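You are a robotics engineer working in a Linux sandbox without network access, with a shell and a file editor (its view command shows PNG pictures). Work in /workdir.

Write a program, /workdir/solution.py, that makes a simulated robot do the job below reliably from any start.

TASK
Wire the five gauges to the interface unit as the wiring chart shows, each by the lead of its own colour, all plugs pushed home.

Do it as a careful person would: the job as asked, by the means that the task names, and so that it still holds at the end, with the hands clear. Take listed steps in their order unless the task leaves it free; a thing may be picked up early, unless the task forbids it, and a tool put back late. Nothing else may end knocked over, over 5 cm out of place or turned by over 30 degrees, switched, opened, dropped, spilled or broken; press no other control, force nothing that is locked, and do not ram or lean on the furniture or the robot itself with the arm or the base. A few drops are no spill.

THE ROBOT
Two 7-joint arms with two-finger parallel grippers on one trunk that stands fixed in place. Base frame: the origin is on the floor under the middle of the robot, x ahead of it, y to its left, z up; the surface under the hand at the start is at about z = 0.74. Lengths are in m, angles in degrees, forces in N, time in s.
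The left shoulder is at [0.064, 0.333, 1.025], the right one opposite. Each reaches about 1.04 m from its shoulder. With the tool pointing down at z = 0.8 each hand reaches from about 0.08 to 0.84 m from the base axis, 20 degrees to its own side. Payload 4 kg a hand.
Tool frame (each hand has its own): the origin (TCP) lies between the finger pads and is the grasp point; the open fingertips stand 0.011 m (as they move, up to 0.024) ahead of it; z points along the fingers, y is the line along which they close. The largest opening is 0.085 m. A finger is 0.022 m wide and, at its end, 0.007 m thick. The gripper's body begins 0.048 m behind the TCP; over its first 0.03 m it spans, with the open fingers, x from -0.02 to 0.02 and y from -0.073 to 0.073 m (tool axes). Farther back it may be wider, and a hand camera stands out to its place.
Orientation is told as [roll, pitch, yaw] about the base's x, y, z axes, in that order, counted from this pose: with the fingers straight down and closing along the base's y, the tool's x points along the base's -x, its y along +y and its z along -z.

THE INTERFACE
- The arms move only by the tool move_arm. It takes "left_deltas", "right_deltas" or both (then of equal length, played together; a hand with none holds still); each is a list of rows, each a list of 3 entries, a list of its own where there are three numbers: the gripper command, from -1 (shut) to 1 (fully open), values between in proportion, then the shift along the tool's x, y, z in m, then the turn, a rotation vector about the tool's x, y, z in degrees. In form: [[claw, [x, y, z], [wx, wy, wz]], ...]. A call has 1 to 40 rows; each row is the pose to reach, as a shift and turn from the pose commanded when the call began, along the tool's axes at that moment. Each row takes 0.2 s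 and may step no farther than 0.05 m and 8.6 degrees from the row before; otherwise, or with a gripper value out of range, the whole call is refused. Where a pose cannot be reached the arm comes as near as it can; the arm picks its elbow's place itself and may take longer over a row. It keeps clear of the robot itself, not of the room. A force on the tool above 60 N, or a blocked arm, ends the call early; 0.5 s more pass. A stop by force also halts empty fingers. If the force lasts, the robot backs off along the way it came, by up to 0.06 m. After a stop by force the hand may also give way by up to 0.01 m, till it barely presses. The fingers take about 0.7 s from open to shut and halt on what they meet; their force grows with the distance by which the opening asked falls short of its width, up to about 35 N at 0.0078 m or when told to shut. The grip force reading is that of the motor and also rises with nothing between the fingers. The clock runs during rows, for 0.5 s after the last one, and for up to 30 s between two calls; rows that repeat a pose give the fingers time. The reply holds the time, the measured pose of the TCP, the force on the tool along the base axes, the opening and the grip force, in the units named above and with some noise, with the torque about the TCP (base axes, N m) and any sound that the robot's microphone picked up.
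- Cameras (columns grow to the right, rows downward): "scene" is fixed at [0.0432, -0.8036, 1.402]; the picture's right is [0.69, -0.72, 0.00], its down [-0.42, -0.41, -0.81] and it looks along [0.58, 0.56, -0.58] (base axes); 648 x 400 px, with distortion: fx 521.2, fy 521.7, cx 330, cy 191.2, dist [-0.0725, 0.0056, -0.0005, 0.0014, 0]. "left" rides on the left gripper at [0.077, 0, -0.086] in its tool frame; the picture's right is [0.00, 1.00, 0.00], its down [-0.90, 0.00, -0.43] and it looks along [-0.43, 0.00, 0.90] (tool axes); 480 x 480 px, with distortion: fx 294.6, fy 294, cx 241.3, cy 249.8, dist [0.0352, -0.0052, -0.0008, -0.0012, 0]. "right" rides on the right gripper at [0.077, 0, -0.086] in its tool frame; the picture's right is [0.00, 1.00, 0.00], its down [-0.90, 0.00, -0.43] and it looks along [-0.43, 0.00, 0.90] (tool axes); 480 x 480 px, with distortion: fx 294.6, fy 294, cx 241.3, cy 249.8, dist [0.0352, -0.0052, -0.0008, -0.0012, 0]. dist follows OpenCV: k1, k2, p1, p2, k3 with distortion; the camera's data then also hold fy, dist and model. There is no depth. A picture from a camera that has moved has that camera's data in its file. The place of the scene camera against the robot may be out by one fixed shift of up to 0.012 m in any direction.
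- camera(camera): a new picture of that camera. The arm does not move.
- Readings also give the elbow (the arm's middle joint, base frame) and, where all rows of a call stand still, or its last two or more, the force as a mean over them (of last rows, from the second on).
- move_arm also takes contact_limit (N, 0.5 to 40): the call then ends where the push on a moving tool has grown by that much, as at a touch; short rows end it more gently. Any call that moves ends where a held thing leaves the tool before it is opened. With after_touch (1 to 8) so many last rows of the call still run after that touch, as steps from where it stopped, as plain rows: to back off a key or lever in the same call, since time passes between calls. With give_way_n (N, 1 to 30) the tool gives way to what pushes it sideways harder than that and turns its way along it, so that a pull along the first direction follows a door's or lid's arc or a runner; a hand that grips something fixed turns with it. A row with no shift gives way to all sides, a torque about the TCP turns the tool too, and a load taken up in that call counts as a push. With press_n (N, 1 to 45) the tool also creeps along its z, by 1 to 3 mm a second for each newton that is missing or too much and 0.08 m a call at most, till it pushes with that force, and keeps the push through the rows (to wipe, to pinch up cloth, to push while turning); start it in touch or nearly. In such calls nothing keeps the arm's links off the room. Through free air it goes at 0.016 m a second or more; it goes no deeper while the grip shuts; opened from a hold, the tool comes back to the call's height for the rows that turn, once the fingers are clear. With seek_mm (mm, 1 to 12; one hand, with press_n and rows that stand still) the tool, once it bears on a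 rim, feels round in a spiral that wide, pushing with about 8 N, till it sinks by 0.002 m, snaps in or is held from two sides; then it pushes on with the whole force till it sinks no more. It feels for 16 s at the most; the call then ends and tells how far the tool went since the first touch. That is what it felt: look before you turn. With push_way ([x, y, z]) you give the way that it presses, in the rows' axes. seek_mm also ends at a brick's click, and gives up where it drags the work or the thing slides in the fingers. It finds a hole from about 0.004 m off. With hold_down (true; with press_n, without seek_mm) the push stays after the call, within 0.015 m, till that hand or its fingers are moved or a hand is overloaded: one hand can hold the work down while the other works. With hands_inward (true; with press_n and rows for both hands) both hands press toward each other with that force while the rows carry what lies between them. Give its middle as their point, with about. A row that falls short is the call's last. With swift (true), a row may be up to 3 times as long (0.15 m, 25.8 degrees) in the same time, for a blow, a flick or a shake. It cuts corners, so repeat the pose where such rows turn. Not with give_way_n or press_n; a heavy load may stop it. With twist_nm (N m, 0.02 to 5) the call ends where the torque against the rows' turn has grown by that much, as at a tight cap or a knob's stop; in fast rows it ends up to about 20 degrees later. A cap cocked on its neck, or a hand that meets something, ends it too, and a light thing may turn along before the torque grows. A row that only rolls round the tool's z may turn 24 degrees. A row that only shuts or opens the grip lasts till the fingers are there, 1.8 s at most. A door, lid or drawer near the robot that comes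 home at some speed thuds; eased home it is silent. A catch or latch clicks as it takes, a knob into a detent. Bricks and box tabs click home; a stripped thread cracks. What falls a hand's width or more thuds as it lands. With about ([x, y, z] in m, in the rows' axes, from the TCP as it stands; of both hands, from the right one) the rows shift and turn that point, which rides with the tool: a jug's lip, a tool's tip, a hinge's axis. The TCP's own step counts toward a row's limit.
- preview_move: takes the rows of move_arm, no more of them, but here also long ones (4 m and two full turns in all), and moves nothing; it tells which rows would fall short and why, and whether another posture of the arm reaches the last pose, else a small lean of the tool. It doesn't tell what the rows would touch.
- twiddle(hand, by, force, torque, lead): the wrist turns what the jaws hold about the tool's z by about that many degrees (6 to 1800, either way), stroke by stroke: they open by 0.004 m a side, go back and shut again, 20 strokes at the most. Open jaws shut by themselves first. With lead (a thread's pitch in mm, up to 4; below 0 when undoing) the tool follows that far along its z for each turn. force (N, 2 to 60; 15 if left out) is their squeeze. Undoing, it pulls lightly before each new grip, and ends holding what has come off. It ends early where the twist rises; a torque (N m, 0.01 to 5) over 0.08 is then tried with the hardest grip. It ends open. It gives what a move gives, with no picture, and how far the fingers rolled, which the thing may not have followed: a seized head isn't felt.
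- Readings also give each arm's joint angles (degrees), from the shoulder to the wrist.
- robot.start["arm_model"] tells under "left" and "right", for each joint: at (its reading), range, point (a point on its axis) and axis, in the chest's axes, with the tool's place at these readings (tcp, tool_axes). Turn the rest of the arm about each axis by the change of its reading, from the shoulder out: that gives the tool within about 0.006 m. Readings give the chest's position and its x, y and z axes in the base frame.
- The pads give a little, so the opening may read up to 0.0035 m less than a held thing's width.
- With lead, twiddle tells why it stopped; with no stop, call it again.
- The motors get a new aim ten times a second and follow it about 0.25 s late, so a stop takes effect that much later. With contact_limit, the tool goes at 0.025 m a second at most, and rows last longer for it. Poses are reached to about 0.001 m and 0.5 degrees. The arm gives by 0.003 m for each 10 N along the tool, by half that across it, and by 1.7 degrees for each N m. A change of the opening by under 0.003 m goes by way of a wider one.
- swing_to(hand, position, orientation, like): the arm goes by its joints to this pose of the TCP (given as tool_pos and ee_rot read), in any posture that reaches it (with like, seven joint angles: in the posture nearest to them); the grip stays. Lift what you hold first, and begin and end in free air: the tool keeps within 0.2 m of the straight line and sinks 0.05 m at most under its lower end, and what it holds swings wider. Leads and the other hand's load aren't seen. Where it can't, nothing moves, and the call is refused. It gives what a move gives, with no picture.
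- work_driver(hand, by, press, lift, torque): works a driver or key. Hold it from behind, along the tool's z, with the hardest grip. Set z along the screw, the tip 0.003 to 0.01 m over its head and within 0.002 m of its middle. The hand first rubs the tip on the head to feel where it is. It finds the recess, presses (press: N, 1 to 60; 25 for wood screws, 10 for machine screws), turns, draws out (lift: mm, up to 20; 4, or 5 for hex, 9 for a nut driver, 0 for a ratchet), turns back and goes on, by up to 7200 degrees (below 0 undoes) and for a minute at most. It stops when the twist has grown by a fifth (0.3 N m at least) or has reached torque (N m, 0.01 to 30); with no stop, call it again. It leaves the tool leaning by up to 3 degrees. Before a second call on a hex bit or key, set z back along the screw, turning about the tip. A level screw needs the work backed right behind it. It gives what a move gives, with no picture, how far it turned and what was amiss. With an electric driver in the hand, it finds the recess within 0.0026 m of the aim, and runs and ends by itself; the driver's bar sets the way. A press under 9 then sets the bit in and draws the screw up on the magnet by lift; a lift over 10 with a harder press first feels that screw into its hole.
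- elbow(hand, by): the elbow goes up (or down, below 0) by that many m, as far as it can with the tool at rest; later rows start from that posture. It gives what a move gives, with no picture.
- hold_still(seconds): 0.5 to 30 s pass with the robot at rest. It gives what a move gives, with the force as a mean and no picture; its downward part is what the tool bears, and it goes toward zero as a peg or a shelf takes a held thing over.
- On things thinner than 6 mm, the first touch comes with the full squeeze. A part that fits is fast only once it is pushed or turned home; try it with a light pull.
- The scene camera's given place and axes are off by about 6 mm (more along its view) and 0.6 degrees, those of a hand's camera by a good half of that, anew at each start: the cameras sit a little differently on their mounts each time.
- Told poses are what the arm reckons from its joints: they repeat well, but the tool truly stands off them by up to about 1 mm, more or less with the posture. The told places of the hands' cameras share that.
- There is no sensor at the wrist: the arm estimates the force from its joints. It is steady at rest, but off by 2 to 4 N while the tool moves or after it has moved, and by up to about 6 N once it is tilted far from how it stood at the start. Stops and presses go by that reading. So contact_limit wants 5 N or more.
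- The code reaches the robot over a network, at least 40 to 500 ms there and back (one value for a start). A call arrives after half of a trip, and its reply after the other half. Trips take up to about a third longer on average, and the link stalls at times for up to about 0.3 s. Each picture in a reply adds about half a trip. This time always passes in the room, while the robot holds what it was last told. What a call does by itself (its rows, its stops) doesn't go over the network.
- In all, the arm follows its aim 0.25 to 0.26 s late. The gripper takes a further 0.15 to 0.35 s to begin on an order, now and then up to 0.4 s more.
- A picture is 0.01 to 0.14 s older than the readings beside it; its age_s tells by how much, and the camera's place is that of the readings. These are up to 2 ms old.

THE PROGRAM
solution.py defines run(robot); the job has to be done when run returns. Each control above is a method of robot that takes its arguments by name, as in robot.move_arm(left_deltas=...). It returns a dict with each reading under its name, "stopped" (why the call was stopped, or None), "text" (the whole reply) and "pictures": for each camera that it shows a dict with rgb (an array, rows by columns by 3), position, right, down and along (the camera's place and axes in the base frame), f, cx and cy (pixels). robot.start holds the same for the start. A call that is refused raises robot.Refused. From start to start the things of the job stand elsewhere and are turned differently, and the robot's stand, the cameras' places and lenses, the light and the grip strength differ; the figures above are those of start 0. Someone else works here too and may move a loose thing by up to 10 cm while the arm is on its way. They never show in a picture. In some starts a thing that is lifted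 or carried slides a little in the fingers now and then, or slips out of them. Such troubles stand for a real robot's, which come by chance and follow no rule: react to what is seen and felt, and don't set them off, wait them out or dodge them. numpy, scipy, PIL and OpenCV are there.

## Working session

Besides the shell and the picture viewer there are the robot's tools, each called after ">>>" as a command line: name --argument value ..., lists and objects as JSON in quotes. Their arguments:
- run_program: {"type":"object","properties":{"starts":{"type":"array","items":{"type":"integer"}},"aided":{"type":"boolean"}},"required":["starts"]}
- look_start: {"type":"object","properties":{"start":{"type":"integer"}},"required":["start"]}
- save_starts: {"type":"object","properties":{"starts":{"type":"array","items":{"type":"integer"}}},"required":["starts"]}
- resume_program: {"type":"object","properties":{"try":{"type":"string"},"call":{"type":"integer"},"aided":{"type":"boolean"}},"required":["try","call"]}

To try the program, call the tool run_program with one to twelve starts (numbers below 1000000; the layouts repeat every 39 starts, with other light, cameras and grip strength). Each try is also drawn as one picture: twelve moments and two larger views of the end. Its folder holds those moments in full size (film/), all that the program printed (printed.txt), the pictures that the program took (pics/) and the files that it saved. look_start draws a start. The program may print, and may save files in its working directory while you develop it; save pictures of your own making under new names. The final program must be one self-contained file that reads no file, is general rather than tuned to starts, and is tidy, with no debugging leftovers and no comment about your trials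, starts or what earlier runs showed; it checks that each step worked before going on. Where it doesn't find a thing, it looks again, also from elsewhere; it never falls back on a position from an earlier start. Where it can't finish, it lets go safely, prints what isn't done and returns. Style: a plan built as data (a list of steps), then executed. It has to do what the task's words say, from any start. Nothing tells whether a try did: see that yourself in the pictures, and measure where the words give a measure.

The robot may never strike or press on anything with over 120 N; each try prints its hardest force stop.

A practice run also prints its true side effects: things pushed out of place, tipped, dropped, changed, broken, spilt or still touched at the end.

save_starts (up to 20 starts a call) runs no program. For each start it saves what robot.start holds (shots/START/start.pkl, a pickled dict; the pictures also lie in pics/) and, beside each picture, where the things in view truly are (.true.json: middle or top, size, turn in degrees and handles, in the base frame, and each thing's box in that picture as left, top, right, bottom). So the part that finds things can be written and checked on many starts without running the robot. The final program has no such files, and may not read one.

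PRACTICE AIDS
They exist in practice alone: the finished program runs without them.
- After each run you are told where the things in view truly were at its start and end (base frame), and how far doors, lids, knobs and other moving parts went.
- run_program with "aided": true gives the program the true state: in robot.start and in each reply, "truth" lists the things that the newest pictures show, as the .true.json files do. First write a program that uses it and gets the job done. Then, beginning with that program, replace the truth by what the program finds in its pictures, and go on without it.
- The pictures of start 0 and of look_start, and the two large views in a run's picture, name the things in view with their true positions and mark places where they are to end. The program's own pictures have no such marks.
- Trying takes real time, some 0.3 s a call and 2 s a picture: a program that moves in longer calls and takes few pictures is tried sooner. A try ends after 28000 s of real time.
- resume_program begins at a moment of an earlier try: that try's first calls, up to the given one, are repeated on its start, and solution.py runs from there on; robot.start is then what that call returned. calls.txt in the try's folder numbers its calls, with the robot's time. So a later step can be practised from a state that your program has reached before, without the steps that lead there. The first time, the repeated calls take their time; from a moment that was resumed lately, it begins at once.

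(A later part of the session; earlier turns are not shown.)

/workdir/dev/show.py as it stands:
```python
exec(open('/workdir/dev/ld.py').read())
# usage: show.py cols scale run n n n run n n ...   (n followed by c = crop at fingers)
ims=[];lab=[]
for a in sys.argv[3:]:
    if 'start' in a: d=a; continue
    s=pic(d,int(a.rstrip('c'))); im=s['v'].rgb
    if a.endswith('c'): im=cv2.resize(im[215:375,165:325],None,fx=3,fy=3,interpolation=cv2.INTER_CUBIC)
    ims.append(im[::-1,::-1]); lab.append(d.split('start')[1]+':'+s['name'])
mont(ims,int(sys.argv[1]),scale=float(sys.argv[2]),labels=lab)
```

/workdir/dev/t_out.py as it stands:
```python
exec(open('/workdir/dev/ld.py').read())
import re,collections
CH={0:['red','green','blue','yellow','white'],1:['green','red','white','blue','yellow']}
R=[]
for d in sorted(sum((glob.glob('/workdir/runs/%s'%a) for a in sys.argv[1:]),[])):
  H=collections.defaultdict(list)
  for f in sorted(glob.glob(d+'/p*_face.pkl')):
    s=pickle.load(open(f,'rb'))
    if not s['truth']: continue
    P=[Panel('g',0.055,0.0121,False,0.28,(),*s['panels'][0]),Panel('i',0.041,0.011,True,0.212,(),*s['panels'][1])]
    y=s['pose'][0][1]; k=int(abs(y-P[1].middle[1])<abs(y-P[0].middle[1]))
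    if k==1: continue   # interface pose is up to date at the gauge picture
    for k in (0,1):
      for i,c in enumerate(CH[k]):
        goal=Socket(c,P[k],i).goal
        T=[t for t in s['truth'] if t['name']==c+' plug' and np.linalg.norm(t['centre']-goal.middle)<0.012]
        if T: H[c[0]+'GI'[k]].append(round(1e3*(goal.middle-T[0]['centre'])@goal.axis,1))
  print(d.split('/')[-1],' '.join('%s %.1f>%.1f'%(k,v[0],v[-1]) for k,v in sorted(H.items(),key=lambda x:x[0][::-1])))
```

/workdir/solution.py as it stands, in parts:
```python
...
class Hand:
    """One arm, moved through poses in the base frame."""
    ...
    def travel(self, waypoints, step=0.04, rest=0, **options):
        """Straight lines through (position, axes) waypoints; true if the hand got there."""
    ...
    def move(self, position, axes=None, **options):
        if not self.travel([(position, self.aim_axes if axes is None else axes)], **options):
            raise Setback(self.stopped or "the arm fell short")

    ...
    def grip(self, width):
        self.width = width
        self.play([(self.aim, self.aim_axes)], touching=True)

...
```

>>> run_program --starts '[26,27,28,29,31,34,35,36,37,38,39,47]' --aided true

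```text
start 26: the program ran to its end; ended at 846 s after 360 calls; force stops 0; side effects: none; picture: runs/025_start26/film.png
truly, at the start (base frame, m): yellow lead middle [0.33, -0.147, 0.742]; yellow plug middle [0.477, -0.088, 0.747], turned -70.0 degrees; yellow plug middle [0.451, -0.15, 0.747], turned -72.0 degrees; red lead middle [0.39, -0.23, 0.743]; red plug middle [0.52, -0.177, 0.747], turned -76.0 degrees; red plug middle [0.531, -0.228, 0.747], turned -80.0 degrees; white lead middle [0.348, -0.325, 0.744]; white plug middle [0.483, -0.292, 0.747], turned -91.0 degrees; white plug middle [0.489, -0.349, 0.747], turned -94.0 degrees; green lead middle [0.414, -0.351, 0.743]; green plug middle [0.555, -0.35, 0.747], turned -102.0 degrees; green plug middle [0.545, -0.401, 0.747], turned -100.0 degrees; blue lead middle [0.392, -0.498, 0.743]; blue plug middle [0.532, -0.512, 0.747], turned -106.0 degrees; blue plug middle [0.517, -0.561, 0.747], turned -106.0 degrees; gauge frame middle [0.656, -0.172, 0.819], turned -90.0 degrees
truly, at the end (base frame, m): yellow lead middle [0.476, -0.373, 0.758]; yellow plug middle [0.6, -0.227, 0.774], turned -90.0 degrees; yellow plug middle [0.585, -0.524, 0.774], turned -93.0 degrees; red lead middle [0.487, -0.229, 0.757]; red plug middle [0.6, -0.062, 0.774], turned -90.0 degrees; red plug middle [0.59, -0.401, 0.774], turned -93.0 degrees; white lead middle [0.461, -0.349, 0.752]; white plug middle [0.6, -0.282, 0.774], turned -90.0 degrees; white plug middle [0.588, -0.442, 0.774], turned -92.0 degrees; green lead middle [0.47, -0.235, 0.753]; green plug middle [0.6, -0.117, 0.774], turned -90.0 degrees; green plug middle [0.591, -0.36, 0.774], turned -93.0 degrees; blue lead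 middle [0.498, -0.327, 0.764]; blue plug middle [0.586, -0.483, 0.774], turned -93.0 degrees; blue plug middle [0.6, -0.172, 0.774], turned -90.0 degrees; gauge frame middle [0.656, -0.172, 0.819], turned -90.0 degrees
t 845.3 pics 105 filled 10 snaps 10 pops 0 setbacks 1

start 27: the program ran to its end; ended at 670 s after 320 calls; force stops 0; side effects: none; picture: runs/025_start27/film.png
truly, at the start (base frame, m): yellow lead middle [0.461, -0.146, 0.744]; yellow plug middle [0.572, -0.056, 0.747], turned -60.0 degrees; yellow plug middle [0.592, -0.103, 0.747], turned -65.0 degrees; red lead middle [0.529, -0.155, 0.743]; red plug middle [0.666, -0.122, 0.747], turned -87.0 degrees; red plug middle [0.669, -0.174, 0.747], turned -85.0 degrees; white lead middle [0.508, -0.302, 0.745]; white plug middle [0.631, -0.25, 0.747], turned 116.0 degrees; white plug middle [0.646, -0.304, 0.747], turned 88.0 degrees; green lead middle [0.483, -0.425, 0.743]; green plug middle [0.618, -0.386, 0.747], turned -81.0 degrees; green plug middle [0.624, -0.437, 0.747], turned -86.0 degrees; blue lead middle [0.498, -0.56, 0.743]; blue plug middle [0.63, -0.511, 0.747], turned -80.0 degrees; blue plug middle [0.639, -0.562, 0.747], turned -80.0 degrees; interface unit middle [0.746, -0.451, 0.776], turned -89.0 degrees
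truly, at the end (base frame, m): yellow lead middle [0.616, -0.382, 0.768]; yellow plug middle [0.7, -0.227, 0.774], turned -89.0 degrees; yellow plug middle [0.692, -0.534, 0.774], turned 104.0 degrees; red lead middle [0.591, -0.237, 0.755]; red plug middle [0.7, -0.062, 0.774], turned -89.0 degrees; red plug middle [0.689, -0.411, 0.774], turned -89.0 degrees; white lead middle [0.584, -0.353, 0.756]; white plug middle [0.7, -0.282, 0.774], turned 90.0 degrees; white plug middle [0.69, -0.452, 0.774], turned 90.0 degrees; green lead middle [0.57, -0.248, 0.753]; green plug middle [0.7, -0.117, 0.774], turned -89.0 degrees; green plug middle [0.688, -0.37, 0.774], turned -89.0 degrees; blue lead middle [0.585, -0.331, 0.757]; blue plug middle [0.7, -0.172, 0.774], turned -90.0 degrees; blue plug middle [0.691, -0.493, 0.774], turned -89.0 degrees; gauge frame middle [0.756, -0.172, 0.819], turned -90.0 degrees
t 670.3 pics 94 filled 10 snaps 10 pops 0 setbacks 0

start 28: the program ran to its end; ended at 743 s after 323 calls; force stops 0; side effects: none; picture: runs/025_start28/film.png
truly, at the start (base frame, m): yellow lead middle [0.45, -0.102, 0.741]; yellow plug middle [0.59, -0.089, 0.747], turned -95.0 degrees; yellow plug middle [0.586, -0.14, 0.747], turned -95.0 degrees; red lead middle [0.464, -0.27, 0.742]; red plug middle [0.581, -0.189, 0.747], turned -64.0 degrees; red plug middle [0.598, -0.236, 0.747], turned -66.0 degrees; white lead middle [0.497, -0.318, 0.743]; white plug middle [0.633, -0.289, 0.747], turned -88.0 degrees; white plug middle [0.639, -0.341, 0.747], turned -89.0 degrees; green lead middle [0.543, -0.403, 0.743]; green plug middle [0.684, -0.395, 0.747], turned -98.0 degrees; green plug middle [0.676, -0.447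, 0.747], turned -98.0 degrees; blue lead middle [0.564, -0.604, 0.743]; blue plug middle [0.688, -0.538, 0.747], turned -73.0 degrees; blue plug middle [0.704, -0.587, 0.747], turned -73.0 degrees; white lamp module middle [0.729, 0.085, 0.75], turned 90.0 degrees
truly, at the end (base frame, m): yellow lead middle [0.666, -0.392, 0.766]; yellow plug middle [0.744, -0.24, 0.774], turned -87.0 degrees; yellow plug middle [0.737, -0.538, 0.774], turned -94.0 degrees; red lead middle [0.633, -0.247, 0.754]; red plug middle [0.737, -0.075, 0.774], turned -87.0 degrees; red plug middle [0.744, -0.415, 0.774], turned -94.0 degrees; white lead middle [0.611, -0.373, 0.753]; white plug middle [0.747, -0.295, 0.774], turned -87.0 degrees; white plug middle [0.742, -0.456, 0.774], turned -95.0 degrees; green lead middle [0.705, -0.319, 0.768]; green plug middle [0.747, -0.375, 0.774], turned -92.0 degrees; green plug middle [0.739, -0.131, 0.774], turned -85.0 degrees; blue lead middle [0.626, -0.342, 0.757]; blue plug middle [0.742, -0.185, 0.774], turned -87.0 degrees; blue plug middle [0.739, -0.497, 0.774], turned -94.0 degrees; gauge frame middle [0.798, -0.182, 0.819], turned -87.0 degrees
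t 743.2 pics 94 filled 10 snaps 10 pops 0 setbacks 0

start 29: the program ran to its end; ended at 1119 s after 453 calls; force stops 0; side effects: none; picture: runs/025_start29/film.png
truly, at the start (base frame, m): yellow lead middle [0.461, -0.067, 0.743]; yellow plug middle [0.601, -0.073, 0.747], turned -103.0 degrees; yellow plug middle [0.59, -0.124, 0.747], turned -103.0 degrees; red lead middle [0.404, -0.276, 0.743]; red plug middle [0.521, -0.197, 0.747], turned -67.0 degrees; red plug middle [0.542, -0.245, 0.747], turned -67.0 degrees; white lead middle [0.479, -0.261, 0.747]; white plug middle [0.616, -0.279, 0.747], turned -107.0 degrees; white plug middle [0.601, -0.329, 0.747], turned -107.0 degrees; green lead middle [0.437, -0.454, 0.745]; green plug middle [0.549, -0.377, 0.747], turned -72.0 degrees; green plug middle [0.578, -0.423, 0.747], turned -70.0 degrees; blue lead middle [0.425, -0.481, 0.743]; blue plug middle [0.566, -0.478, 0.747], turned -97.0 degrees; blue plug middle [0.557, -0.53, 0.747], turned -100.0 degrees; white lamp module middle [0.629, 0.085, 0.75], turned 90.0 degrees
truly, at the end (base frame, m): yellow lead middle [0.59, -0.331, 0.772]; yellow plug middle [0.65, -0.227, 0.773], turned -90.0 degrees; yellow plug middle [0.65, -0.529, 0.774], turned -92.0 degrees; red lead middle [0.545, -0.236, 0.757]; red plug middle [0.65, -0.062, 0.774], turned -90.0 degrees; red plug middle [0.651, -0.407, 0.774], turned -90.0 degrees; white lead middle [0.522, -0.351, 0.751]; white plug middle [0.65, -0.282, 0.774], turned -90.0 degrees; white plug middle [0.65, -0.448, 0.774], turned -90.0 degrees; green lead middle [0.526, -0.248, 0.754]; green plug middle [0.65, -0.117, 0.774], turned -90.0 degrees; green plug middle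 [0.65, -0.366, 0.774], turned -90.0 degrees; blue lead middle [0.538, -0.327, 0.759]; blue plug middle [0.65, -0.172, 0.774], turned -90.0 degrees; blue plug middle [0.65, -0.489, 0.774], turned -90.0 degrees; gauge frame middle [0.706, -0.172, 0.819], turned -90.0 degrees
t 1119.1 pics 129 filled 10 snaps 10 pops 0 setbacks 5

start 31: the program ran to its end; ended at 843 s after 364 calls; force stops 0; side effects: none; picture: runs/025_start31/film.png
truly, at the start (base frame, m): yellow lead middle [0.505, -0.218, 0.743]; yellow plug middle [0.642, -0.188, 0.747], turned -88.0 degrees; yellow plug middle [0.645, -0.241, 0.747], turned -89.0 degrees; red lead middle [0.571, -0.236, 0.743]; red plug middle [0.709, -0.22, 0.747], turned -90.0 degrees; red plug middle [0.709, -0.271, 0.747], turned -93.0 degrees; white lead middle [0.551, -0.352, 0.743]; white plug middle [0.688, -0.319, 0.747], turned -87.0 degrees; white plug middle [0.691, -0.371, 0.747], turned -87.0 degrees; green lead middle [0.518, -0.464, 0.743]; green plug middle [0.656, -0.437, 0.747], turned -89.0 degrees; green plug middle [0.657, -0.489, 0.747], turned -89.0 degrees; blue lead middle [0.571, -0.564, 0.743]; blue plug middle [0.709, -0.593, 0.747], turned -113.0 degrees; blue plug middle [0.689, -0.641, 0.747], turned -113.0 degrees; white lamp module middle [0.729, 0.035, 0.75], turned 90.0 degrees
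truly, at the end (base frame, m): yellow lead middle [0.639, -0.397, 0.758]; yellow plug middle [0.739, -0.288, 0.774], turned -89.0 degrees; yellow plug middle [0.741, -0.58, 0.774], turned -93.0 degrees; red lead middle [0.637, -0.308, 0.757]; red plug middle [0.735, -0.123, 0.774], turned -88.0 degrees; red plug middle [0.746, -0.457, 0.774], turned -92.0 degrees; white lead middle [0.609, -0.425, 0.752]; white plug middle [0.74, -0.343, 0.774], turned -89.0 degrees; white plug middle [0.744, -0.498, 0.774], turned -92.0 degrees; green lead middle [0.616, -0.306, 0.754]; green plug middle [0.736, -0.178, 0.774], turned -89.0 degrees; green plug middle [0.747, -0.416, 0.774], turned -92.0 degrees; blue lead middle [0.64, -0.389, 0.767]; blue plug middle [0.743, -0.539, 0.774], turned -92.0 degrees; blue plug middle [0.737, -0.233, 0.774], turned -88.0 degrees; gauge frame middle [0.793, -0.232, 0.819], turned -89.0 degrees
t 843.2 pics 107 filled 10 snaps 10 pops 0 setbacks 2

start 34: the program ran to its end; ended at 676 s after 324 calls; force stops 0; side effects: none; picture: runs/025_start34/film.png
truly, at the start (base frame, m): yellow lead middle [0.409, -0.105, 0.741]; yellow plug middle [0.547, -0.075, 0.747], turned -88.0 degrees; yellow plug middle [0.549, -0.126, 0.747], turned -88.0 degrees; red lead middle [0.522, -0.152, 0.743]; red plug middle [0.665, -0.143, 0.747], turned -130.0 degrees; red plug middle [0.632, -0.183, 0.747], turned -130.0 degrees; white lead middle [0.454, -0.284, 0.743]; white plug middle [0.594, -0.291, 0.747], turned -103.0 degrees; white plug middle [0.582, -0.341, 0.747], turned -103.0 degrees; green lead middle [0.514, -0.476, 0.743]; green plug middle [0.626, -0.39, 0.747], turned -63.0 degrees; green plug middle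 [0.649, -0.436, 0.747], turned -63.0 degrees; blue lead middle [0.524, -0.595, 0.743]; blue plug middle [0.638, -0.511, 0.747], turned -64.0 degrees; blue plug middle [0.66, -0.558, 0.747], turned -64.0 degrees; white lamp module middle [0.679, 0.085, 0.75], turned 90.0 degrees
truly, at the end (base frame, m): yellow lead middle [0.59, -0.363, 0.761]; yellow plug middle [0.702, -0.531, 0.774], turned -90.0 degrees; yellow plug middle [0.7, -0.227, 0.774], turned -90.0 degrees; red lead middle [0.601, -0.244, 0.756]; red plug middle [0.7, -0.062, 0.774], turned -90.0 degrees; red plug middle [0.701, -0.407, 0.774], turned -90.0 degrees; white lead middle [0.567, -0.365, 0.753]; white plug middle [0.7, -0.282, 0.774], turned -90.0 degrees; white plug middle [0.701, -0.448, 0.774], turned -90.0 degrees; green lead middle [0.585, -0.254, 0.767]; green plug middle [0.701, -0.366, 0.774], turned 91.0 degrees; green plug middle [0.7, -0.117, 0.774], turned -90.0 degrees; blue lead middle [0.588, -0.333, 0.757]; blue plug middle [0.7, -0.172, 0.774], turned -89.0 degrees; blue plug middle [0.702, -0.49, 0.774], turned -90.0 degrees; gauge frame middle [0.756, -0.172, 0.819], turned -90.0 degrees
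t 675.9 pics 94 filled 10 snaps 10 pops 0 setbacks 0

start 35: the program ran to its end; ended at 686 s after 336 calls; force stops 0; side effects: none; picture: runs/025_start35/film.png
truly, at the start (base frame, m): yellow lead middle [0.381, -0.028, 0.743]; yellow plug middle [0.521, -0.045, 0.747], turned -107.0 degrees; yellow plug middle [0.505, -0.094, 0.747], turned -108.0 degrees; red lead middle [0.391, -0.216, 0.743]; red plug middle [0.529, -0.185, 0.747], turned -88.0 degrees; red plug middle [0.531, -0.237, 0.747], turned -88.0 degrees; white lead middle [0.352, -0.352, 0.743]; white plug middle [0.484, -0.303, 0.747], turned -80.0 degrees; white plug middle [0.493, -0.355, 0.747], turned -80.0 degrees; green lead middle [0.438, -0.397, 0.744]; green plug middle [0.573, -0.35, 0.747], turned -88.0 degrees; green plug middle [0.575, -0.401, 0.747], turned -88.0 degrees; blue lead middle [0.494, -0.578, 0.743]; blue plug middle [0.635, -0.583, 0.747], turned -103.0 degrees; blue plug middle [0.623, -0.634, 0.747], turned -103.0 degrees; gauge frame middle [0.656, -0.172, 0.819], turned -90.0 degrees
truly, at the end (base frame, m): yellow lead middle [0.52, -0.372, 0.764]; yellow plug middle [0.6, -0.227, 0.774], turned -90.0 degrees; yellow plug middle [0.604, -0.529, 0.774], turned -91.0 degrees; red lead middle [0.501, -0.248, 0.759]; red plug middle [0.6, -0.062, 0.774], turned -90.0 degrees; red plug middle [0.605, -0.407, 0.774], turned -90.0 degrees; white lead middle [0.47, -0.365, 0.752]; white plug middle [0.6, -0.282, 0.774], turned -90.0 degrees; white plug middle [0.605, -0.448, 0.774], turned -90.0 degrees; green lead middle [0.481, -0.261, 0.754]; green plug middle [0.6, -0.117, 0.774], turned -89.0 degrees; green plug middle [0.604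, -0.366, 0.774], turned -90.0 degrees; blue lead middle [0.529, -0.33, 0.763]; blue plug middle [0.6, -0.172, 0.774], turned -90.0 degrees; blue plug middle [0.604, -0.488, 0.774], turned -91.0 degrees; gauge frame middle [0.656, -0.172, 0.819], turned -90.0 degrees
t 685.6 pics 96 filled 10 snaps 10 pops 0 setbacks 0

start 36: the program ran to its end; ended at 968 s after 446 calls; force stops 0; side effects: none; picture: runs/025_start36/film.png
truly, at the start (base frame, m): yellow lead middle [0.484, -0.086, 0.742]; yellow plug middle [0.62, -0.12, 0.747], turned -114.0 degrees; yellow plug middle [0.599, -0.167, 0.747], turned -114.0 degrees; red lead middle [0.444, -0.328, 0.74]; red plug middle [0.581, -0.295, 0.747], turned -87.0 degrees; red plug middle [0.583, -0.346, 0.747], turned -87.0 degrees; white lead middle [0.558, -0.312, 0.744]; white plug middle [0.697, -0.318, 0.747], turned -103.0 degrees; white plug middle [0.686, -0.369, 0.747], turned -103.0 degrees; green lead middle [0.538, -0.442, 0.743]; green plug middle [0.675, -0.408, 0.747], turned -87.0 degrees; green plug middle [0.678, -0.46, 0.747], turned -87.0 degrees; blue lead middle [0.534, -0.536, 0.743]; blue plug middle [0.675, -0.534, 0.747], turned -100.0 degrees; blue plug middle [0.666, -0.585, 0.747], turned -100.0 degrees; white lamp module middle [0.729, 0.035, 0.75], turned 90.0 degrees
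truly, at the end (base frame, m): yellow lead middle [0.662, -0.428, 0.766]; yellow plug middle [0.739, -0.279, 0.774], turned -89.0 degrees; yellow plug middle [0.745, -0.568, 0.774], turned -90.0 degrees; red lead middle [0.638, -0.303, 0.754]; red plug middle [0.736, -0.115, 0.774], turned -87.0 degrees; red plug middle [0.744, -0.445, 0.774], turned -90.0 degrees; white lead middle [0.611, -0.416, 0.75]; white plug middle [0.74, -0.334, 0.774], turned -89.0 degrees; white plug middle [0.745, -0.487, 0.774], turned -90.0 degrees; green lead middle [0.632, -0.291, 0.765]; green plug middle [0.744, -0.404, 0.774], turned 91.0 degrees; green plug middle [0.737, -0.169, 0.774], turned -89.0 degrees; blue lead middle [0.626, -0.378, 0.755]; blue plug middle [0.738, -0.224, 0.774], turned -88.0 degrees; blue plug middle [0.745, -0.527, 0.774], turned -90.0 degrees; gauge frame middle [0.794, -0.223, 0.819], turned -89.0 degrees
t 967.8 pics 127 filled 10 snaps 10 pops 0 setbacks 4

start 37: the program ran to its end; ended at 657 s after 320 calls; force stops 0; side effects: none; picture: runs/025_start37/film.png
truly, at the start (base frame, m): yellow lead middle [0.457, -0.059, 0.743]; yellow plug middle [0.597, -0.071, 0.747], turned -106.0 degrees; yellow plug middle [0.583, -0.121, 0.747], turned -106.0 degrees; red lead middle [0.478, -0.21, 0.743]; red plug middle [0.622, -0.176, 0.747], turned -86.0 degrees; red plug middle [0.61, -0.222, 0.747], turned -81.0 degrees; white lead middle [0.45, -0.284, 0.743]; white plug middle [0.589, -0.299, 0.747], turned -106.0 degrees; white plug middle [0.576, -0.348, 0.747], turned -109.0 degrees; green lead middle [0.525, -0.444, 0.743]; green plug middle [0.647, -0.373, 0.747], turned -70.0 degrees; green plug middle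 [0.665, -0.422, 0.747], turned -70.0 degrees; blue lead middle [0.491, -0.585, 0.743]; blue plug middle [0.603, -0.499, 0.747], turned -63.0 degrees; blue plug middle [0.626, -0.546, 0.747], turned -63.0 degrees
truly, at the end (base frame, m): yellow lead middle [0.61, -0.361, 0.763]; yellow plug middle [0.7, -0.227, 0.774], turned -90.0 degrees; yellow plug middle [0.701, -0.53, 0.774], turned -90.0 degrees; red lead middle [0.6, -0.252, 0.758]; red plug middle [0.7, -0.062, 0.774], turned -89.0 degrees; red plug middle [0.7, -0.407, 0.774], turned -90.0 degrees; white lead middle [0.569, -0.372, 0.752]; white plug middle [0.7, -0.282, 0.774], turned -90.0 degrees; white plug middle [0.701, -0.448, 0.774], turned -90.0 degrees; green lead middle [0.58, -0.261, 0.753]; green plug middle [0.7, -0.117, 0.774], turned -90.0 degrees; green plug middle [0.7, -0.366, 0.774], turned -90.0 degrees; blue lead middle [0.598, -0.351, 0.759]; blue plug middle [0.7, -0.172, 0.774], turned -89.0 degrees; blue plug middle [0.701, -0.489, 0.774], turned -90.0 degrees; gauge frame middle [0.756, -0.172, 0.819], turned -90.0 degrees
t 656.8 pics 94 filled 10 snaps 10 pops 0 setbacks 0

start 38: the program ran to its end; ended at 1141 s after 471 calls; force stops 0; side effects: none; picture: runs/025_start38/film.png
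truly, at the start (base frame, m): yellow lead middle [0.506, -0.127, 0.744]; yellow plug middle [0.631, -0.077, 0.747], turned -78.0 degrees; yellow plug middle [0.652, -0.117, 0.747], turned -82.0 degrees; red lead middle [0.487, -0.174, 0.743]; red plug middle [0.627, -0.181, 0.747], turned -101.0 degrees; red plug middle [0.618, -0.231, 0.747], turned -103.0 degrees; white lead middle [0.494, -0.338, 0.743]; white plug middle [0.634, -0.294, 0.747], turned -85.0 degrees; white plug middle [0.629, -0.346, 0.747], turned -81.0 degrees; green lead middle [0.498, -0.407, 0.743]; green plug middle [0.631, -0.378, 0.747], turned -89.0 degrees; green plug middle [0.643, -0.431, 0.747], turned -90.0 degrees; blue lead middle [0.52, -0.49, 0.743]; blue plug middle [0.658, -0.466, 0.747], turned -91.0 degrees; blue plug middle [0.658, -0.518, 0.747], turned -91.0 degrees; white lamp module middle [0.679, 0.085, 0.75], turned 90.0 degrees
truly, at the end (base frame, m): yellow lead middle [0.608, -0.338, 0.776]; yellow plug middle [0.697, -0.52, 0.774], turned -89.0 degrees; yellow plug middle [0.7, -0.227, 0.774], turned -90.0 degrees; red lead middle [0.606, -0.238, 0.774]; red plug middle [0.7, -0.062, 0.773], turned -89.0 degrees; red plug middle [0.693, -0.397, 0.774], turned -89.0 degrees; white lead middle [0.589, -0.324, 0.764]; white plug middle [0.7, -0.282, 0.774], turned -90.0 degrees; white plug middle [0.694, -0.438, 0.774], turned -88.0 degrees; green lead middle [0.595, -0.264, 0.77]; green plug middle [0.692, -0.356, 0.774], turned -89.0 degrees; green plug middle [0.7, -0.118, 0.774], turned -87.0 degrees; blue lead middle [0.586, -0.328, 0.773]; blue plug middle [0.7, -0.172, 0.774], turned -89.0 degrees; blue plug middle [0.696, -0.479, 0.774], turned -89.0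 degrees; gauge frame middle [0.756, -0.172, 0.819], turned -90.0 degrees
t 1141.0 pics 134 filled 10 snaps 10 pops 0 setbacks 6

start 39: the program ran to its end; ended at 787 s after 373 calls; force stops 0; side effects: none; picture: runs/025_start39/film.png
truly, at the start (base frame, m): yellow lead middle [0.468, -0.072, 0.743]; yellow plug middle [0.61, -0.058, 0.747], turned -96.0 degrees; yellow plug middle [0.602, -0.107, 0.747], turned -96.0 degrees; red lead middle [0.485, -0.115, 0.743]; red plug middle [0.615, -0.164, 0.747], turned -121.0 degrees; red plug middle [0.593, -0.208, 0.747], turned -120.0 degrees; white lead middle [0.482, -0.243, 0.743]; white plug middle [0.622, -0.259, 0.747], turned -107.0 degrees; white plug middle [0.607, -0.309, 0.747], turned -107.0 degrees; green lead middle [0.528, -0.339, 0.743]; green plug middle [0.668, -0.358, 0.747], turned -108.0 degrees; green plug middle [0.651, -0.407, 0.747], turned -108.0 degrees; blue lead middle [0.523, -0.541, 0.743]; blue plug middle [0.659, -0.503, 0.747], turned -85.0 degrees; blue plug middle [0.663, -0.555, 0.747], turned -85.0 degrees; blue bezel middle [0.726, 0.538, 0.744], turned -90.0 degrees
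truly, at the end (base frame, m): yellow lead middle [0.615, -0.364, 0.768]; yellow plug middle [0.7, -0.227, 0.774], turned -90.0 degrees; yellow plug middle [0.702, -0.53, 0.774], turned -91.0 degrees; red lead middle [0.613, -0.261, 0.765]; red plug middle [0.7, -0.062, 0.774], turned 91.0 degrees; red plug middle [0.701, -0.407, 0.774], turned -90.0 degrees; white lead middle [0.576, -0.338, 0.753]; white plug middle [0.7, -0.282, 0.774], turned -90.0 degrees; white plug middle [0.701, -0.448, 0.774], turned -90.0 degrees; green lead middle [0.582, -0.261, 0.753]; green plug middle [0.7, -0.117, 0.774], turned -89.0 degrees; green plug middle [0.701, -0.366, 0.774], turned -89.0 degrees; blue lead middle [0.601, -0.349, 0.76]; blue plug middle [0.7, -0.172, 0.774], turned -89.0 degrees; blue plug middle [0.702, -0.489, 0.774], turned -90.0 degrees; gauge frame middle [0.756, -0.172, 0.819], turned -90.0 degrees
t 786.7 pics 108 filled 10 snaps 10 pops 0 setbacks 2

start 47: the program ran to its end; ended at 1007 s after 452 calls; force stops 0; side effects: none; picture: runs/025_start47/film.png
truly, at the start (base frame, m): yellow lead middle [0.319, -0.021, 0.742]; yellow plug middle [0.45, -0.073, 0.747], turned -122.0 degrees; yellow plug middle [0.422, -0.117, 0.747], turned -122.0 degrees; red lead middle [0.42, -0.236, 0.744]; red plug middle [0.53, -0.15, 0.747], turned -60.0 degrees; red plug middle [0.557, -0.196, 0.747], turned -63.0 degrees; white lead middle [0.402, -0.307, 0.743]; white plug middle [0.54, -0.276, 0.747], turned -83.0 degrees; white plug middle [0.541, -0.327, 0.747], turned -88.0 degrees; green lead middle [0.398, -0.41, 0.743]; green plug middle [0.532, -0.366, 0.747], turned -82.0 degrees; green plug middle [0.539, -0.417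, 0.747], turned -87.0 degrees; blue lead middle [0.375, -0.462, 0.744]; blue plug middle [0.513, -0.471, 0.747], turned -98.0 degrees; blue plug middle [0.505, -0.522, 0.747], turned -106.0 degrees; gauge frame middle [0.648, -0.176, 0.819], turned -91.0 degrees
truly, at the end (base frame, m): yellow lead middle [0.513, -0.381, 0.765]; yellow plug middle [0.591, -0.23, 0.774], turned -91.0 degrees; yellow plug middle [0.6, -0.527, 0.774], turned -86.0 degrees; red lead middle [0.486, -0.236, 0.754]; red plug middle [0.595, -0.065, 0.774], turned -91.0 degrees; red plug middle [0.59, -0.404, 0.774], turned -86.0 degrees; white lead middle [0.467, -0.331, 0.753]; white plug middle [0.589, -0.285, 0.773], turned -92.0 degrees; white plug middle [0.593, -0.445, 0.774], turned -86.0 degrees; green lead middle [0.468, -0.263, 0.755]; green plug middle [0.594, -0.12, 0.774], turned -91.0 degrees; green plug middle [0.586, -0.363, 0.774], turned -85.0 degrees; blue lead middle [0.482, -0.331, 0.756]; blue plug middle [0.592, -0.175, 0.774], turned -91.0 degrees; blue plug middle [0.597, -0.486, 0.774], turned -86.0 degrees; gauge frame middle [0.648, -0.176, 0.819], turned -91.0 degrees
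t 1007.2 pics 129 filled 10 snaps 10 pops 0 setbacks 5
```

```bash
cd /workdir; python3 dev/story.py '02[45]_*' | cut -c1-200; python3 dev/t_out.py '02[45]*'
```

```text
024_start16 | wG yG rG(0.9) gG(2.0) gI(0.6) bG(0.7) wI rI(1.4) bI
  yI #311 p88 y49 c3.3 CABLE !plug had to be drawn o | yI
025_start26 | gG bI wI yI(1.3)
  gI #159 p48 y-51 c2.6 CABLE !plug had to be drawn o | wG(1.8) rG(2.5) gI rI bG yG
025_start27 | rG gG gI wI wG rI bG bI yG yI(1.0)
025_start28 | gI gG wI(1.6) wG rI rG bG bI yG yI(1.0)
025_start29 | gI wI rI wG bI yG yI
  gG #239 p72 y-13 c2.5 e[40, 15] stop(#251 carry) !a cable held plug back aside |
  gG #266 p79 y18 c3.3 CABLE !fingers closed on some |
  gG #283 p84 y13 c1.4 stop(#291 carry) !a cable held plug back aside stop(#293 set_aside) |
  gG #307 p91 y46 c2.8 CABLE !plug had to be drawn o | gG(2.5)
  press yG ok |
  rG #376 p108 y64 c0.7 e[-12, 0] !another cable lay betw | rG
  bG #425 p123 y-17 c4.1 e[-12, 0] stop(#431 close_on) MISS ok |
025_start31 | wI gI(1.3) wG bI yI(0.8)
  gG #184 p57 y157 c2.9 CABLE REV !plug had to be drawn o | rI yG gG(0.8) rG
  bG #318 p94 y-21 c0.0 stop(#326 carry) !a cable held plug back aside | bG(2.1)
025_start34 | yG(1.7) wG rG gG wI(2.9) gI rI bG bI yI
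025_start35 | gG wI(0.9) wG(0.6) rI rG(0.8)
  gI #193 p56 y-70 c0.0 ok BOX5 | bI bG yG
  yI #307 p89 y45 c2.1 e[40, -15] ok BOX4 |
025_start36 | gG rI(1.1)
  wI #101 p32 y27 c0.0 aside |
  rG #122 p39 y12 c1.5 !another cable lay betw | rG(1.9)
  wI #174 p54 y14 c0.0 stop(#182 carry) !a cable held plug back aside |
  wI #197 p61 y11 c3.0 CABLE !plug had to be drawn o | wI(0.8)
  gI #248 p74 y-84 c1.0 e[40, 0] ok BOX3 | wG(1.1) bG
  bI #340 p98 y-52 c0.0 ok BOX3 | yG
  yI #396 p114 y66 c0.9 e[40, 0] stop(#408 carry) !a cable held plug back aside |
  yI #423 p121 y40 c0.1 ok BOX3 |
025_start37 | wG gG gI wI rI rG(0.6) yG bG bI yI(1.9)
025_start38 | wG yG rG bG gG
  wI #180 p56 y145 c5.9 CABLE REV !fingers closed on noth |
  wI #198 p61 y-44 c6.1 CABLE !fingers closed on noth |
  wI #216 p66 y111 c6.2 CABLE REV !plug had to be drawn o | gI(3.5)
  wI #266 p79 y132 c3.6 CABLE REV !plug had to be drawn o | wI(2.6) rI(1.6) bI
  yI #387 p114 y38 c6.5 CABLE stop(#393 draw) !plug had to be drawn o |
  yI #405 p119 y37 c6.1 CABLE !plug had to be drawn o |
  press rG ok | yI(0.7)
025_start39 | gG gI wI rI(1.1) wG
  yG #184 p56 y23 c1.0 e[40, 0] !plug has to be laid do aside stop(#197 set_aside) |
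  yG #209 p63 y15 c2.8 e[40, 0] !plug has to be laid do aside | yG bG bI yI(2.8) rG
025_start47 | rG gG gI wI wG
  rI #181 p56 y44 c2.6 CABLE !fingers closed on some |
  rI #198 p61 y29 c3.2 CABLE !plug had to be drawn o |
  rI #216 p66 y4 c3.8 CABLE stop(#222 draw) !plug had to be drawn o |
  rI #234 p71 y0 c4.2 stop(#239 close_on) !fingers closed on noth |
  press wG MISS |
  press wG ok |
  rI #292 p85 y3 c4.4 CABLE stop(#298 draw) !plug had to be drawn o | rI(4.0) bG bI yG
  yI #423 p122 y47 c1.4 e[40, 6] ok BOX4 |
024_start16 bG -1.6>-1.6 gG -1.7>-1.7 rG -1.8>-1.8 wG -1.5>-1.5 yG -1.5>-1.5 bI -1.6>-2.6 gI -2.4>-1.4 rI -1.8>-1.8 wI -2.2>-2.2 yI -2.1>-2.1
025_start26 bG -1.6>-1.6 gG -1.4>-1.4 rG -1.2>-1.2 wG -1.9>-1.9 yG -1.7>-1.7 bI -2.5>-1.1 gI -2.1>-0.6 rI -2.9>-1.4 wI -2.7>-1.3 yI -3.3>-2.0
025_start27 bG 0.2>0.2 gG 0.2>0.2 rG 0.2>0.2 wG 0.3>0.3 yG 0.2>0.2 bI 0.1>0.1 gI 0.0>0.0 rI 0.1>0.1 wI 0.1>0.1 yI 0.1>0.1
025_start28 bG -1.0>-1.0 gG -0.7>-0.6 rG -1.3>-1.3 wG -0.8>-0.8 yG -0.4>-0.4 bI -0.6>-0.2 gI -1.6>-0.7 rI -1.3>-0.1 wI -0.9>-0.6 yI -0.7>-0.7
025_start29 bG -2.1>-2.1 gG -2.1>-2.1 rG -2.1>-2.1 wG -2.1>-2.1 yG -2.1>-2.1 bI -1.7>-1.7 gI -1.8>-1.8 rI -2.8>-2.8 wI -1.7>-1.7 yI -1.7>-1.7
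025_start31 bG -1.2>-1.2 gG -1.6>-1.6 rG -2.0>-2.0 wG -1.5>-1.5 yG -1.9>-1.9 bI -1.2>-1.2 gI -1.1>-1.1 rI -1.5>-1.5 wI -0.8>-0.8 yI -0.6>-0.6
025_start34 bG 0.4>0.4 gG 0.3>0.3 rG 0.3>0.3 wG 0.5>0.5 yG 0.4>0.4 bI -0.4>-1.4 gI -0.5>-0.5 rI -0.5>-0.5 wI 0.6>-0.4 yI -1.4>-1.4
025_start35 bG 0.1>0.1 gG 0.1>0.1 rG 0.1>0.1 wG 0.1>0.1 yG 0.1>0.1 bI -0.3>0.7 gI 0.5>0.8 rI 0.1>-0.2 wI 0.2>-0.3 yI 0.6>0.6
025_start36 bG -1.5>-1.5 gG -1.5>-1.5 rG -2.4>-1.4 wG -1.6>-1.6 yG -1.5>-1.5 bI -1.1>-1.4 gI -1.2>-1.4 rI -1.6>-1.1 wI -0.9>-1.7 yI -1.1>-1.1
025_start37 bG -0.9>-0.9 gG -1.0>-1.0 rG -1.1>-1.1 wG -0.7>-0.7 yG -0.8>-0.8 bI -0.3>-1.3 gI -0.5>-0.5 rI -0.5>-0.5 wI -0.4>-1.4 yI -1.3>-1.3
025_start38 bG -0.8>-0.8 gG -0.9>-0.9 rG -1.0>-1.0 wG -0.6>-0.6 yG -0.7>-0.7 bI -0.4>-1.4 gI -1.5>-1.5 rI -1.1>-1.1 wI -0.8>-0.8 yI -1.1>-1.1
025_start39 bG -0.8>-0.8 gG -0.8>-0.8 rG -0.9>-0.9 wG -0.8>-0.8 yG -0.8>-0.8 bI -0.7>-1.4 gI -0.7>-1.3 rI -1.7>-1.0 wI -0.7>-0.7 yI -1.0>-1.0
025_start47 bG 0.6>0.6 gG -0.2>-0.2 rG 0.0>0.0 wG 0.1>1.1 yG 0.3>0.3 bI -0.7>-0.7 gI -0.9>0.2 rI -0.7>-0.5 wI -0.4>-0.1 yI -0.4>-0.4
```

```bash
cd /workdir && awk '/^#234 /,/^#292 /' runs/025_start47/log.txt | grep -v "map_bench\|follow_panel\|face\|survey" | cut -c1-175 | sed 's/ J .*//' ; ls runs/025_start47/p*face.pkl | tail -1; ls runs/025_start27/p*face.pkl | tail -2;  python3 dev/show.py 4 0.8 025_start47 56 61 66 71 72 85 128 025_start27 92
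```

```text
#234 PIC 71 map_closely 
  > fit_plug red[ 0.5508 -0.2693  0.7455] y0.0 p0.0 s0.49
  > plan_grasp GRASP[ 0.5428 -0.2693  0.7662] y0 w0.024 e[0. 0.] body1 rev0 c4.21
#235 approach t=511.6 [0.5279, -0.2702, 0.9259] [-0.2, -15.1, 0.1] F [2.0, -1.3, 1.5] o 0.0243  
#236 approach t=513.1 [0.5423, -0.2696, 0.8254] [-0.1, -14.6, 0.1] F [0.8, -1.6, 2.3] o 0.0243  
#237 PIC 72 approach 
      TRUE red plug [0.55, -0.268, 0.748] 0.0 85 in hand [12.1  1.7 76.8]
  > fit_plug red[ 0.5531 -0.2692  0.7455] y-0.9 p0.0 s0.45
#238 close_on t=514.9 [0.545, -0.2693, 0.8157] [-0.1, -14.7, -0.8] F [-0.1, -1.6, 2.0] o 0.0243  
#239 close_on t=518.5 [0.5459, -0.2696, 0.7836] [-0.3, -15.1, -0.9] F [0.2, -1.9, 4.3] o 0.0243 stopped in row 14 (right hand): the force on the tool changed by as much as was
#240 close_on t=519.5 [0.5452, -0.2694, 0.7845] [-0.3, -15.1, -0.9] F [1.4, -2.6, 3.9] o 0.0243  
#241 close_on t=520.8 [0.545, -0.2721, 0.7849] [-0.3, -15.1, -0.9] F [-0.3, -5.8, 3.7] o 0.0  
  !! take the fingers closed on nothing
#242 let_go t=523.2 [0.5445, -0.273, 0.7859] [-0.5, -15.3, -1.0] F [-0.3, 0.0, 4.2] o 0.0099  
#243 rise t=530.5 [0.5355, -0.2702, 0.9379] [0.2, -15.1, -0.7] F [0.8, -2.0, 0.9] o 0.0099  
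  > plan []
  > inspect ([(gI, -2.6), (wI, -2.4)], array([ 0.6037, -0.4437,  0.7726]), 3.2, 5, 0)
  > inspect ([(rG, -0.1), (gG, 0.0), (wG, 3.7)], array([ 0.6065, -0.1762,  0.7725]), -1.3, 5, 0)
  > plan ['press', rI, bG, bI, yG, yI]
== press wG
#252 press t=549.8 [0.5683, -0.2864, 0.9383] [0.1, -14.9, -1.3] F [1.7, 0.0, 1.7] o 0.0243  
#253 press t=552.1 [0.5783, -0.2857, 0.8294] [0.0, -14.9, -1.3] F [0.5, -2.5, 2.4] o 0.0243  
#254 press t=555.9 [0.5785, -0.2854, 0.7891] [0.1, -14.9, -1.3] F [1.6, -0.3, 2.1] o 0.0243  
#255 press t=557.5 [0.5786, -0.2857, 0.7892] [0.0, -14.8, -1.3] F [1.5, -1.1, 1.9] o 0.0134  
#256 push t=558.6 [0.5786, -0.2857, 0.7892] [0.0, -14.8, -1.4] F [1.6, -1.4, 2.0] o 0.0134  
#257 push t=559.9 [0.5787, -0.2857, 0.7894] [0.0, -14.5, -1.3] F [-7.0, -1.6, 3.9] o 0.0134  
#258 push t=561.3 [0.5802, -0.2855, 0.7896] [-0.1, -14.3, -1.2] F [-11.4, -2.2, 4.8] o 0.0134  
#259 push t=562.6 [0.5804, -0.2855, 0.7897] [-0.1, -14.0, -1.1] F [-17.0, -1.8, 6.8] o 0.0134  
#260 push t=563.7 [0.5802, -0.2855, 0.7894] [0.1, -14.7, -1.3] F [0.1, -0.3, 2.7] o 0.0134  
  > push False
#261 let_go t=565.1 [0.5801, -0.2855, 0.7894] [0.1, -14.7, -1.3] F [0.4, -0.3, 1.8] o 0.0237  
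#262 rise t=572.2 [0.5708, -0.2856, 0.9382] [0.1, -14.8, -1.3] F [1.3, -2.0, 0.6] o 0.0237  
  > inspect ([(gI, -2.5), (wI, -2.3)], array([ 0.6037, -0.4437,  0.7726]), 3.2, 5, 0)
  > inspect ([(rG, -0.0), (gG, 0.0), (wG, 1.9)], array([ 0.6065, -0.1762,  0.7725]), -1.3, 5, 0)
  > plan ['press', rI, bG, bI, yG, yI]
== press wG
#271 press t=589.4 [0.5701, -0.2856, 0.9383] [0.2, -15.1, -1.1] F [0.8, -2.6, 1.5] o 0.0243  
#272 press t=591.0 [0.5795, -0.2859, 0.8294] [0.0, -15.0, -1.2] F [0.9, -2.3, 1.3] o 0.0243  
#273 press t=595.5 [0.5806, -0.2856, 0.7899] [0.0, -15.0, -1.3] F [1.3, -2.2, 2.6] o 0.0243  
#274 press t=596.9 [0.5806, -0.2857, 0.7899] [0.0, -15.0, -1.3] F [1.3, -2.2, 2.6] o 0.0141  
#275 push t=598.0 [0.5805, -0.2857, 0.7899] [0.1, -15.1, -1.3] F [4.7, -1.9, 2.3] o 0.0141  
#276 push t=599.4 [0.5806, -0.2857, 0.79] [0.0, -14.8, -1.3] F [-1.8, -3.6, 2.9] o 0.0141  
#277 push t=600.7 [0.5807, -0.2858, 0.7901] [-0.1, -14.6, -1.1] F [-8.5, -3.9, 6.0] o 0.0141  
#278 push t=602.0 [0.5809, -0.2857, 0.7902] [-0.2, -14.3, -1.1] F [-14.0, -5.4, 8.5] o 0.0141  
#279 push t=603.4 [0.5814, -0.2855, 0.7903] [-0.2, -13.9, -1.0] F [-20.7, -4.9, 9.6] o 0.0134  
#280 push t=604.7 [0.581, -0.2855, 0.7899] [0.0, -14.8, -1.3] F [0.2, -2.9, 2.5] o 0.0134  
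  > push True
#281 let_go t=606.5 [0.581, -0.2855, 0.7899] [0.0, -14.8, -1.3] F [0.7, -2.6, 2.2] o 0.0237  
#282 rise t=613.7 [0.572, -0.2854, 0.9381] [0.0, -14.8, -1.3] F [1.2, -0.4, 0.5] o 0.0237  
  > inspect ([(gI, -2.9), (wI, -2.6)], array([ 0.6037, -0.4437,  0.7726]), 3.2, 5, 0)
  > inspect ([(rG, -0.1), (gG, 0.0), (wG, 1.6)], array([ 0.6065, -0.1762,  0.7725]), -1.3, 5, 0)
  > plan [rI, bG, bI, yG, yI]
== take rI
#291 map_closely t=631.6 [0.6008, -0.2639, 0.9394] [0.1, -4.2, -0.2] F [0.3, -1.0, 1.7] o 0.0851  
#292 PIC 85 map_closely 
runs/025_start47/p128_face.pkl
runs/025_start27/p092_face.pkl
runs/025_start27/p093_face.pkl
```

View /workdir/v/m.png

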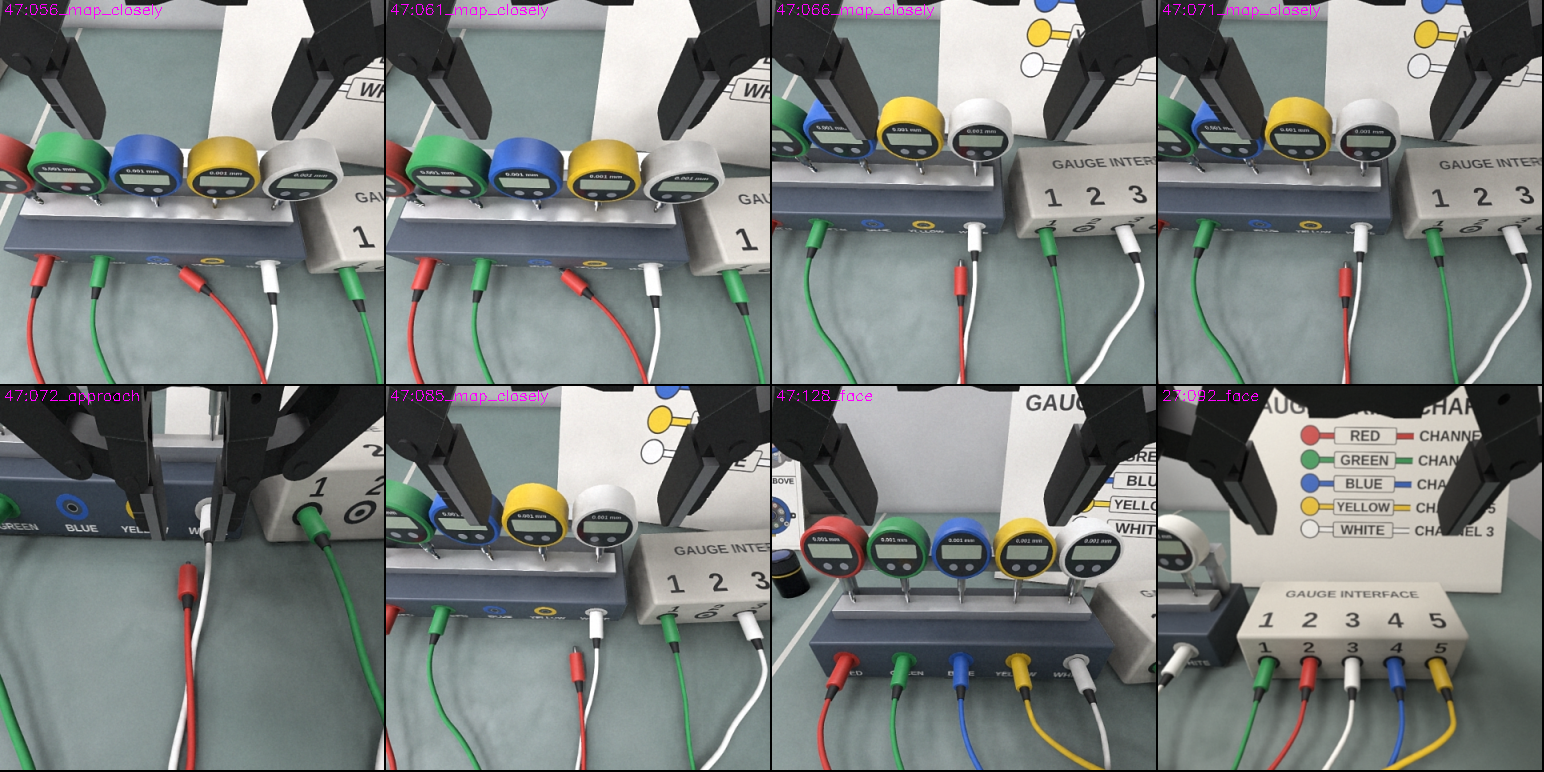

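```bash
cd /workdir && cat > dev/exp.py <<'E'

def run(robot):
    np.set_printoptions(precision=4,suppress=True)
    def tr():
        r=robot.camera(camera='right'); print([(t['centre'],t['tilt']) for t in r['truth'] if t['name']=='white plug' and t['centre'][1]>-0.3]); return r
    r=dict(robot.start); r['pictures']=tr()['pictures']
    class P:
        start=r
        def __getattr__(s,n): return getattr(robot,n)
    h=Hand(P(),'right'); h.width=0
    p=h.aim+(0.006,0,0)
    for dz in (0,1,2,0,-1,0):
        h.travel([(p+(0,0,dz/1000),h.aim_axes)],rest=1,touching=True); print(dz,h.position,h.force,h.snaps)
    h.move(h.position,touching=True); h.grip(0.024); tr()
E
cat src/*.py dev/exp.py > solution.py
```

```text
(no output)
```

>>> resume_program --try "025_start47" --call 274 --aided true

```text
start 47: the program ran to its end; ended at 607 s after 10 calls; force stops 0; side effects: none; picture: runs/026_start47/film.png
truly, at the start (base frame, m): yellow lead middle [0.319, -0.021, 0.742]; yellow plug middle [0.45, -0.073, 0.747], turned -122.0 degrees; yellow plug middle [0.422, -0.117, 0.747], turned -122.0 degrees; red lead middle [0.42, -0.236, 0.744]; red plug middle [0.53, -0.15, 0.747], turned -60.0 degrees; red plug middle [0.557, -0.196, 0.747], turned -63.0 degrees; white lead middle [0.402, -0.307, 0.743]; white plug middle [0.54, -0.276, 0.747], turned -83.0 degrees; white plug middle [0.541, -0.327, 0.747], turned -88.0 degrees; green lead middle [0.398, -0.41, 0.743]; green plug middle [0.532, -0.366, 0.747], turned -82.0 degrees; green plug middle [0.539, -0.417, 0.747], turned -87.0 degrees; blue lead middle [0.375, -0.462, 0.744]; blue plug middle [0.513, -0.471, 0.747], turned -98.0 degrees; blue plug middle [0.505, -0.522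, 0.747], turned -106.0 degrees; gauge frame middle [0.648, -0.176, 0.819], turned -91.0 degrees
truly, at the end (base frame, m): yellow lead middle [0.319, -0.021, 0.742]; yellow plug middle [0.45, -0.073, 0.747], turned -122.0 degrees; yellow plug middle [0.422, -0.117, 0.747], turned -122.0 degrees; red lead middle [0.446, -0.174, 0.751]; red plug middle [0.595, -0.065, 0.774], turned -91.0 degrees; red plug middle [0.551, -0.265, 0.749], turned -84.0 degrees; white lead middle [0.467, -0.329, 0.753]; white plug middle [0.59, -0.285, 0.773], turned -92.0 degrees; white plug middle [0.59, -0.443, 0.774], turned -87.0 degrees; green lead middle [0.467, -0.259, 0.756]; green plug middle [0.594, -0.12, 0.774], turned -91.0 degrees; green plug middle [0.586, -0.361, 0.774], turned -87.0 degrees; blue lead middle [0.376, -0.461, 0.743]; blue plug middle [0.513, -0.469, 0.747], turned -103.0 degrees; blue plug middle [0.505, -0.522, 0.747], turned -106.0 degrees; gauge frame middle [0.648, -0.176, 0.819], turned -91.0 degrees
[([0.59, -0.285, 0.773], 94)]
0 [ 0.5811 -0.2856  0.7903] [-10.9  -2.9   5.1] 0
1 [ 0.5811 -0.2857  0.7903] [-10.9  -3.2   4.9] 0
2 [ 0.5811 -0.2857  0.7904] [-10.3  -3.3   3.1] 0
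0 [ 0.5811 -0.2857  0.7903] [-10.9  -3.5   5.1] 0
-1 [ 0.5811 -0.2857  0.7903] [-11.6  -3.7   7. ] 0
0 [ 0.5811 -0.2857  0.7903] [-11.7  -3.9   6.9] 0
[([0.59, -0.285, 0.773], 94)]
```

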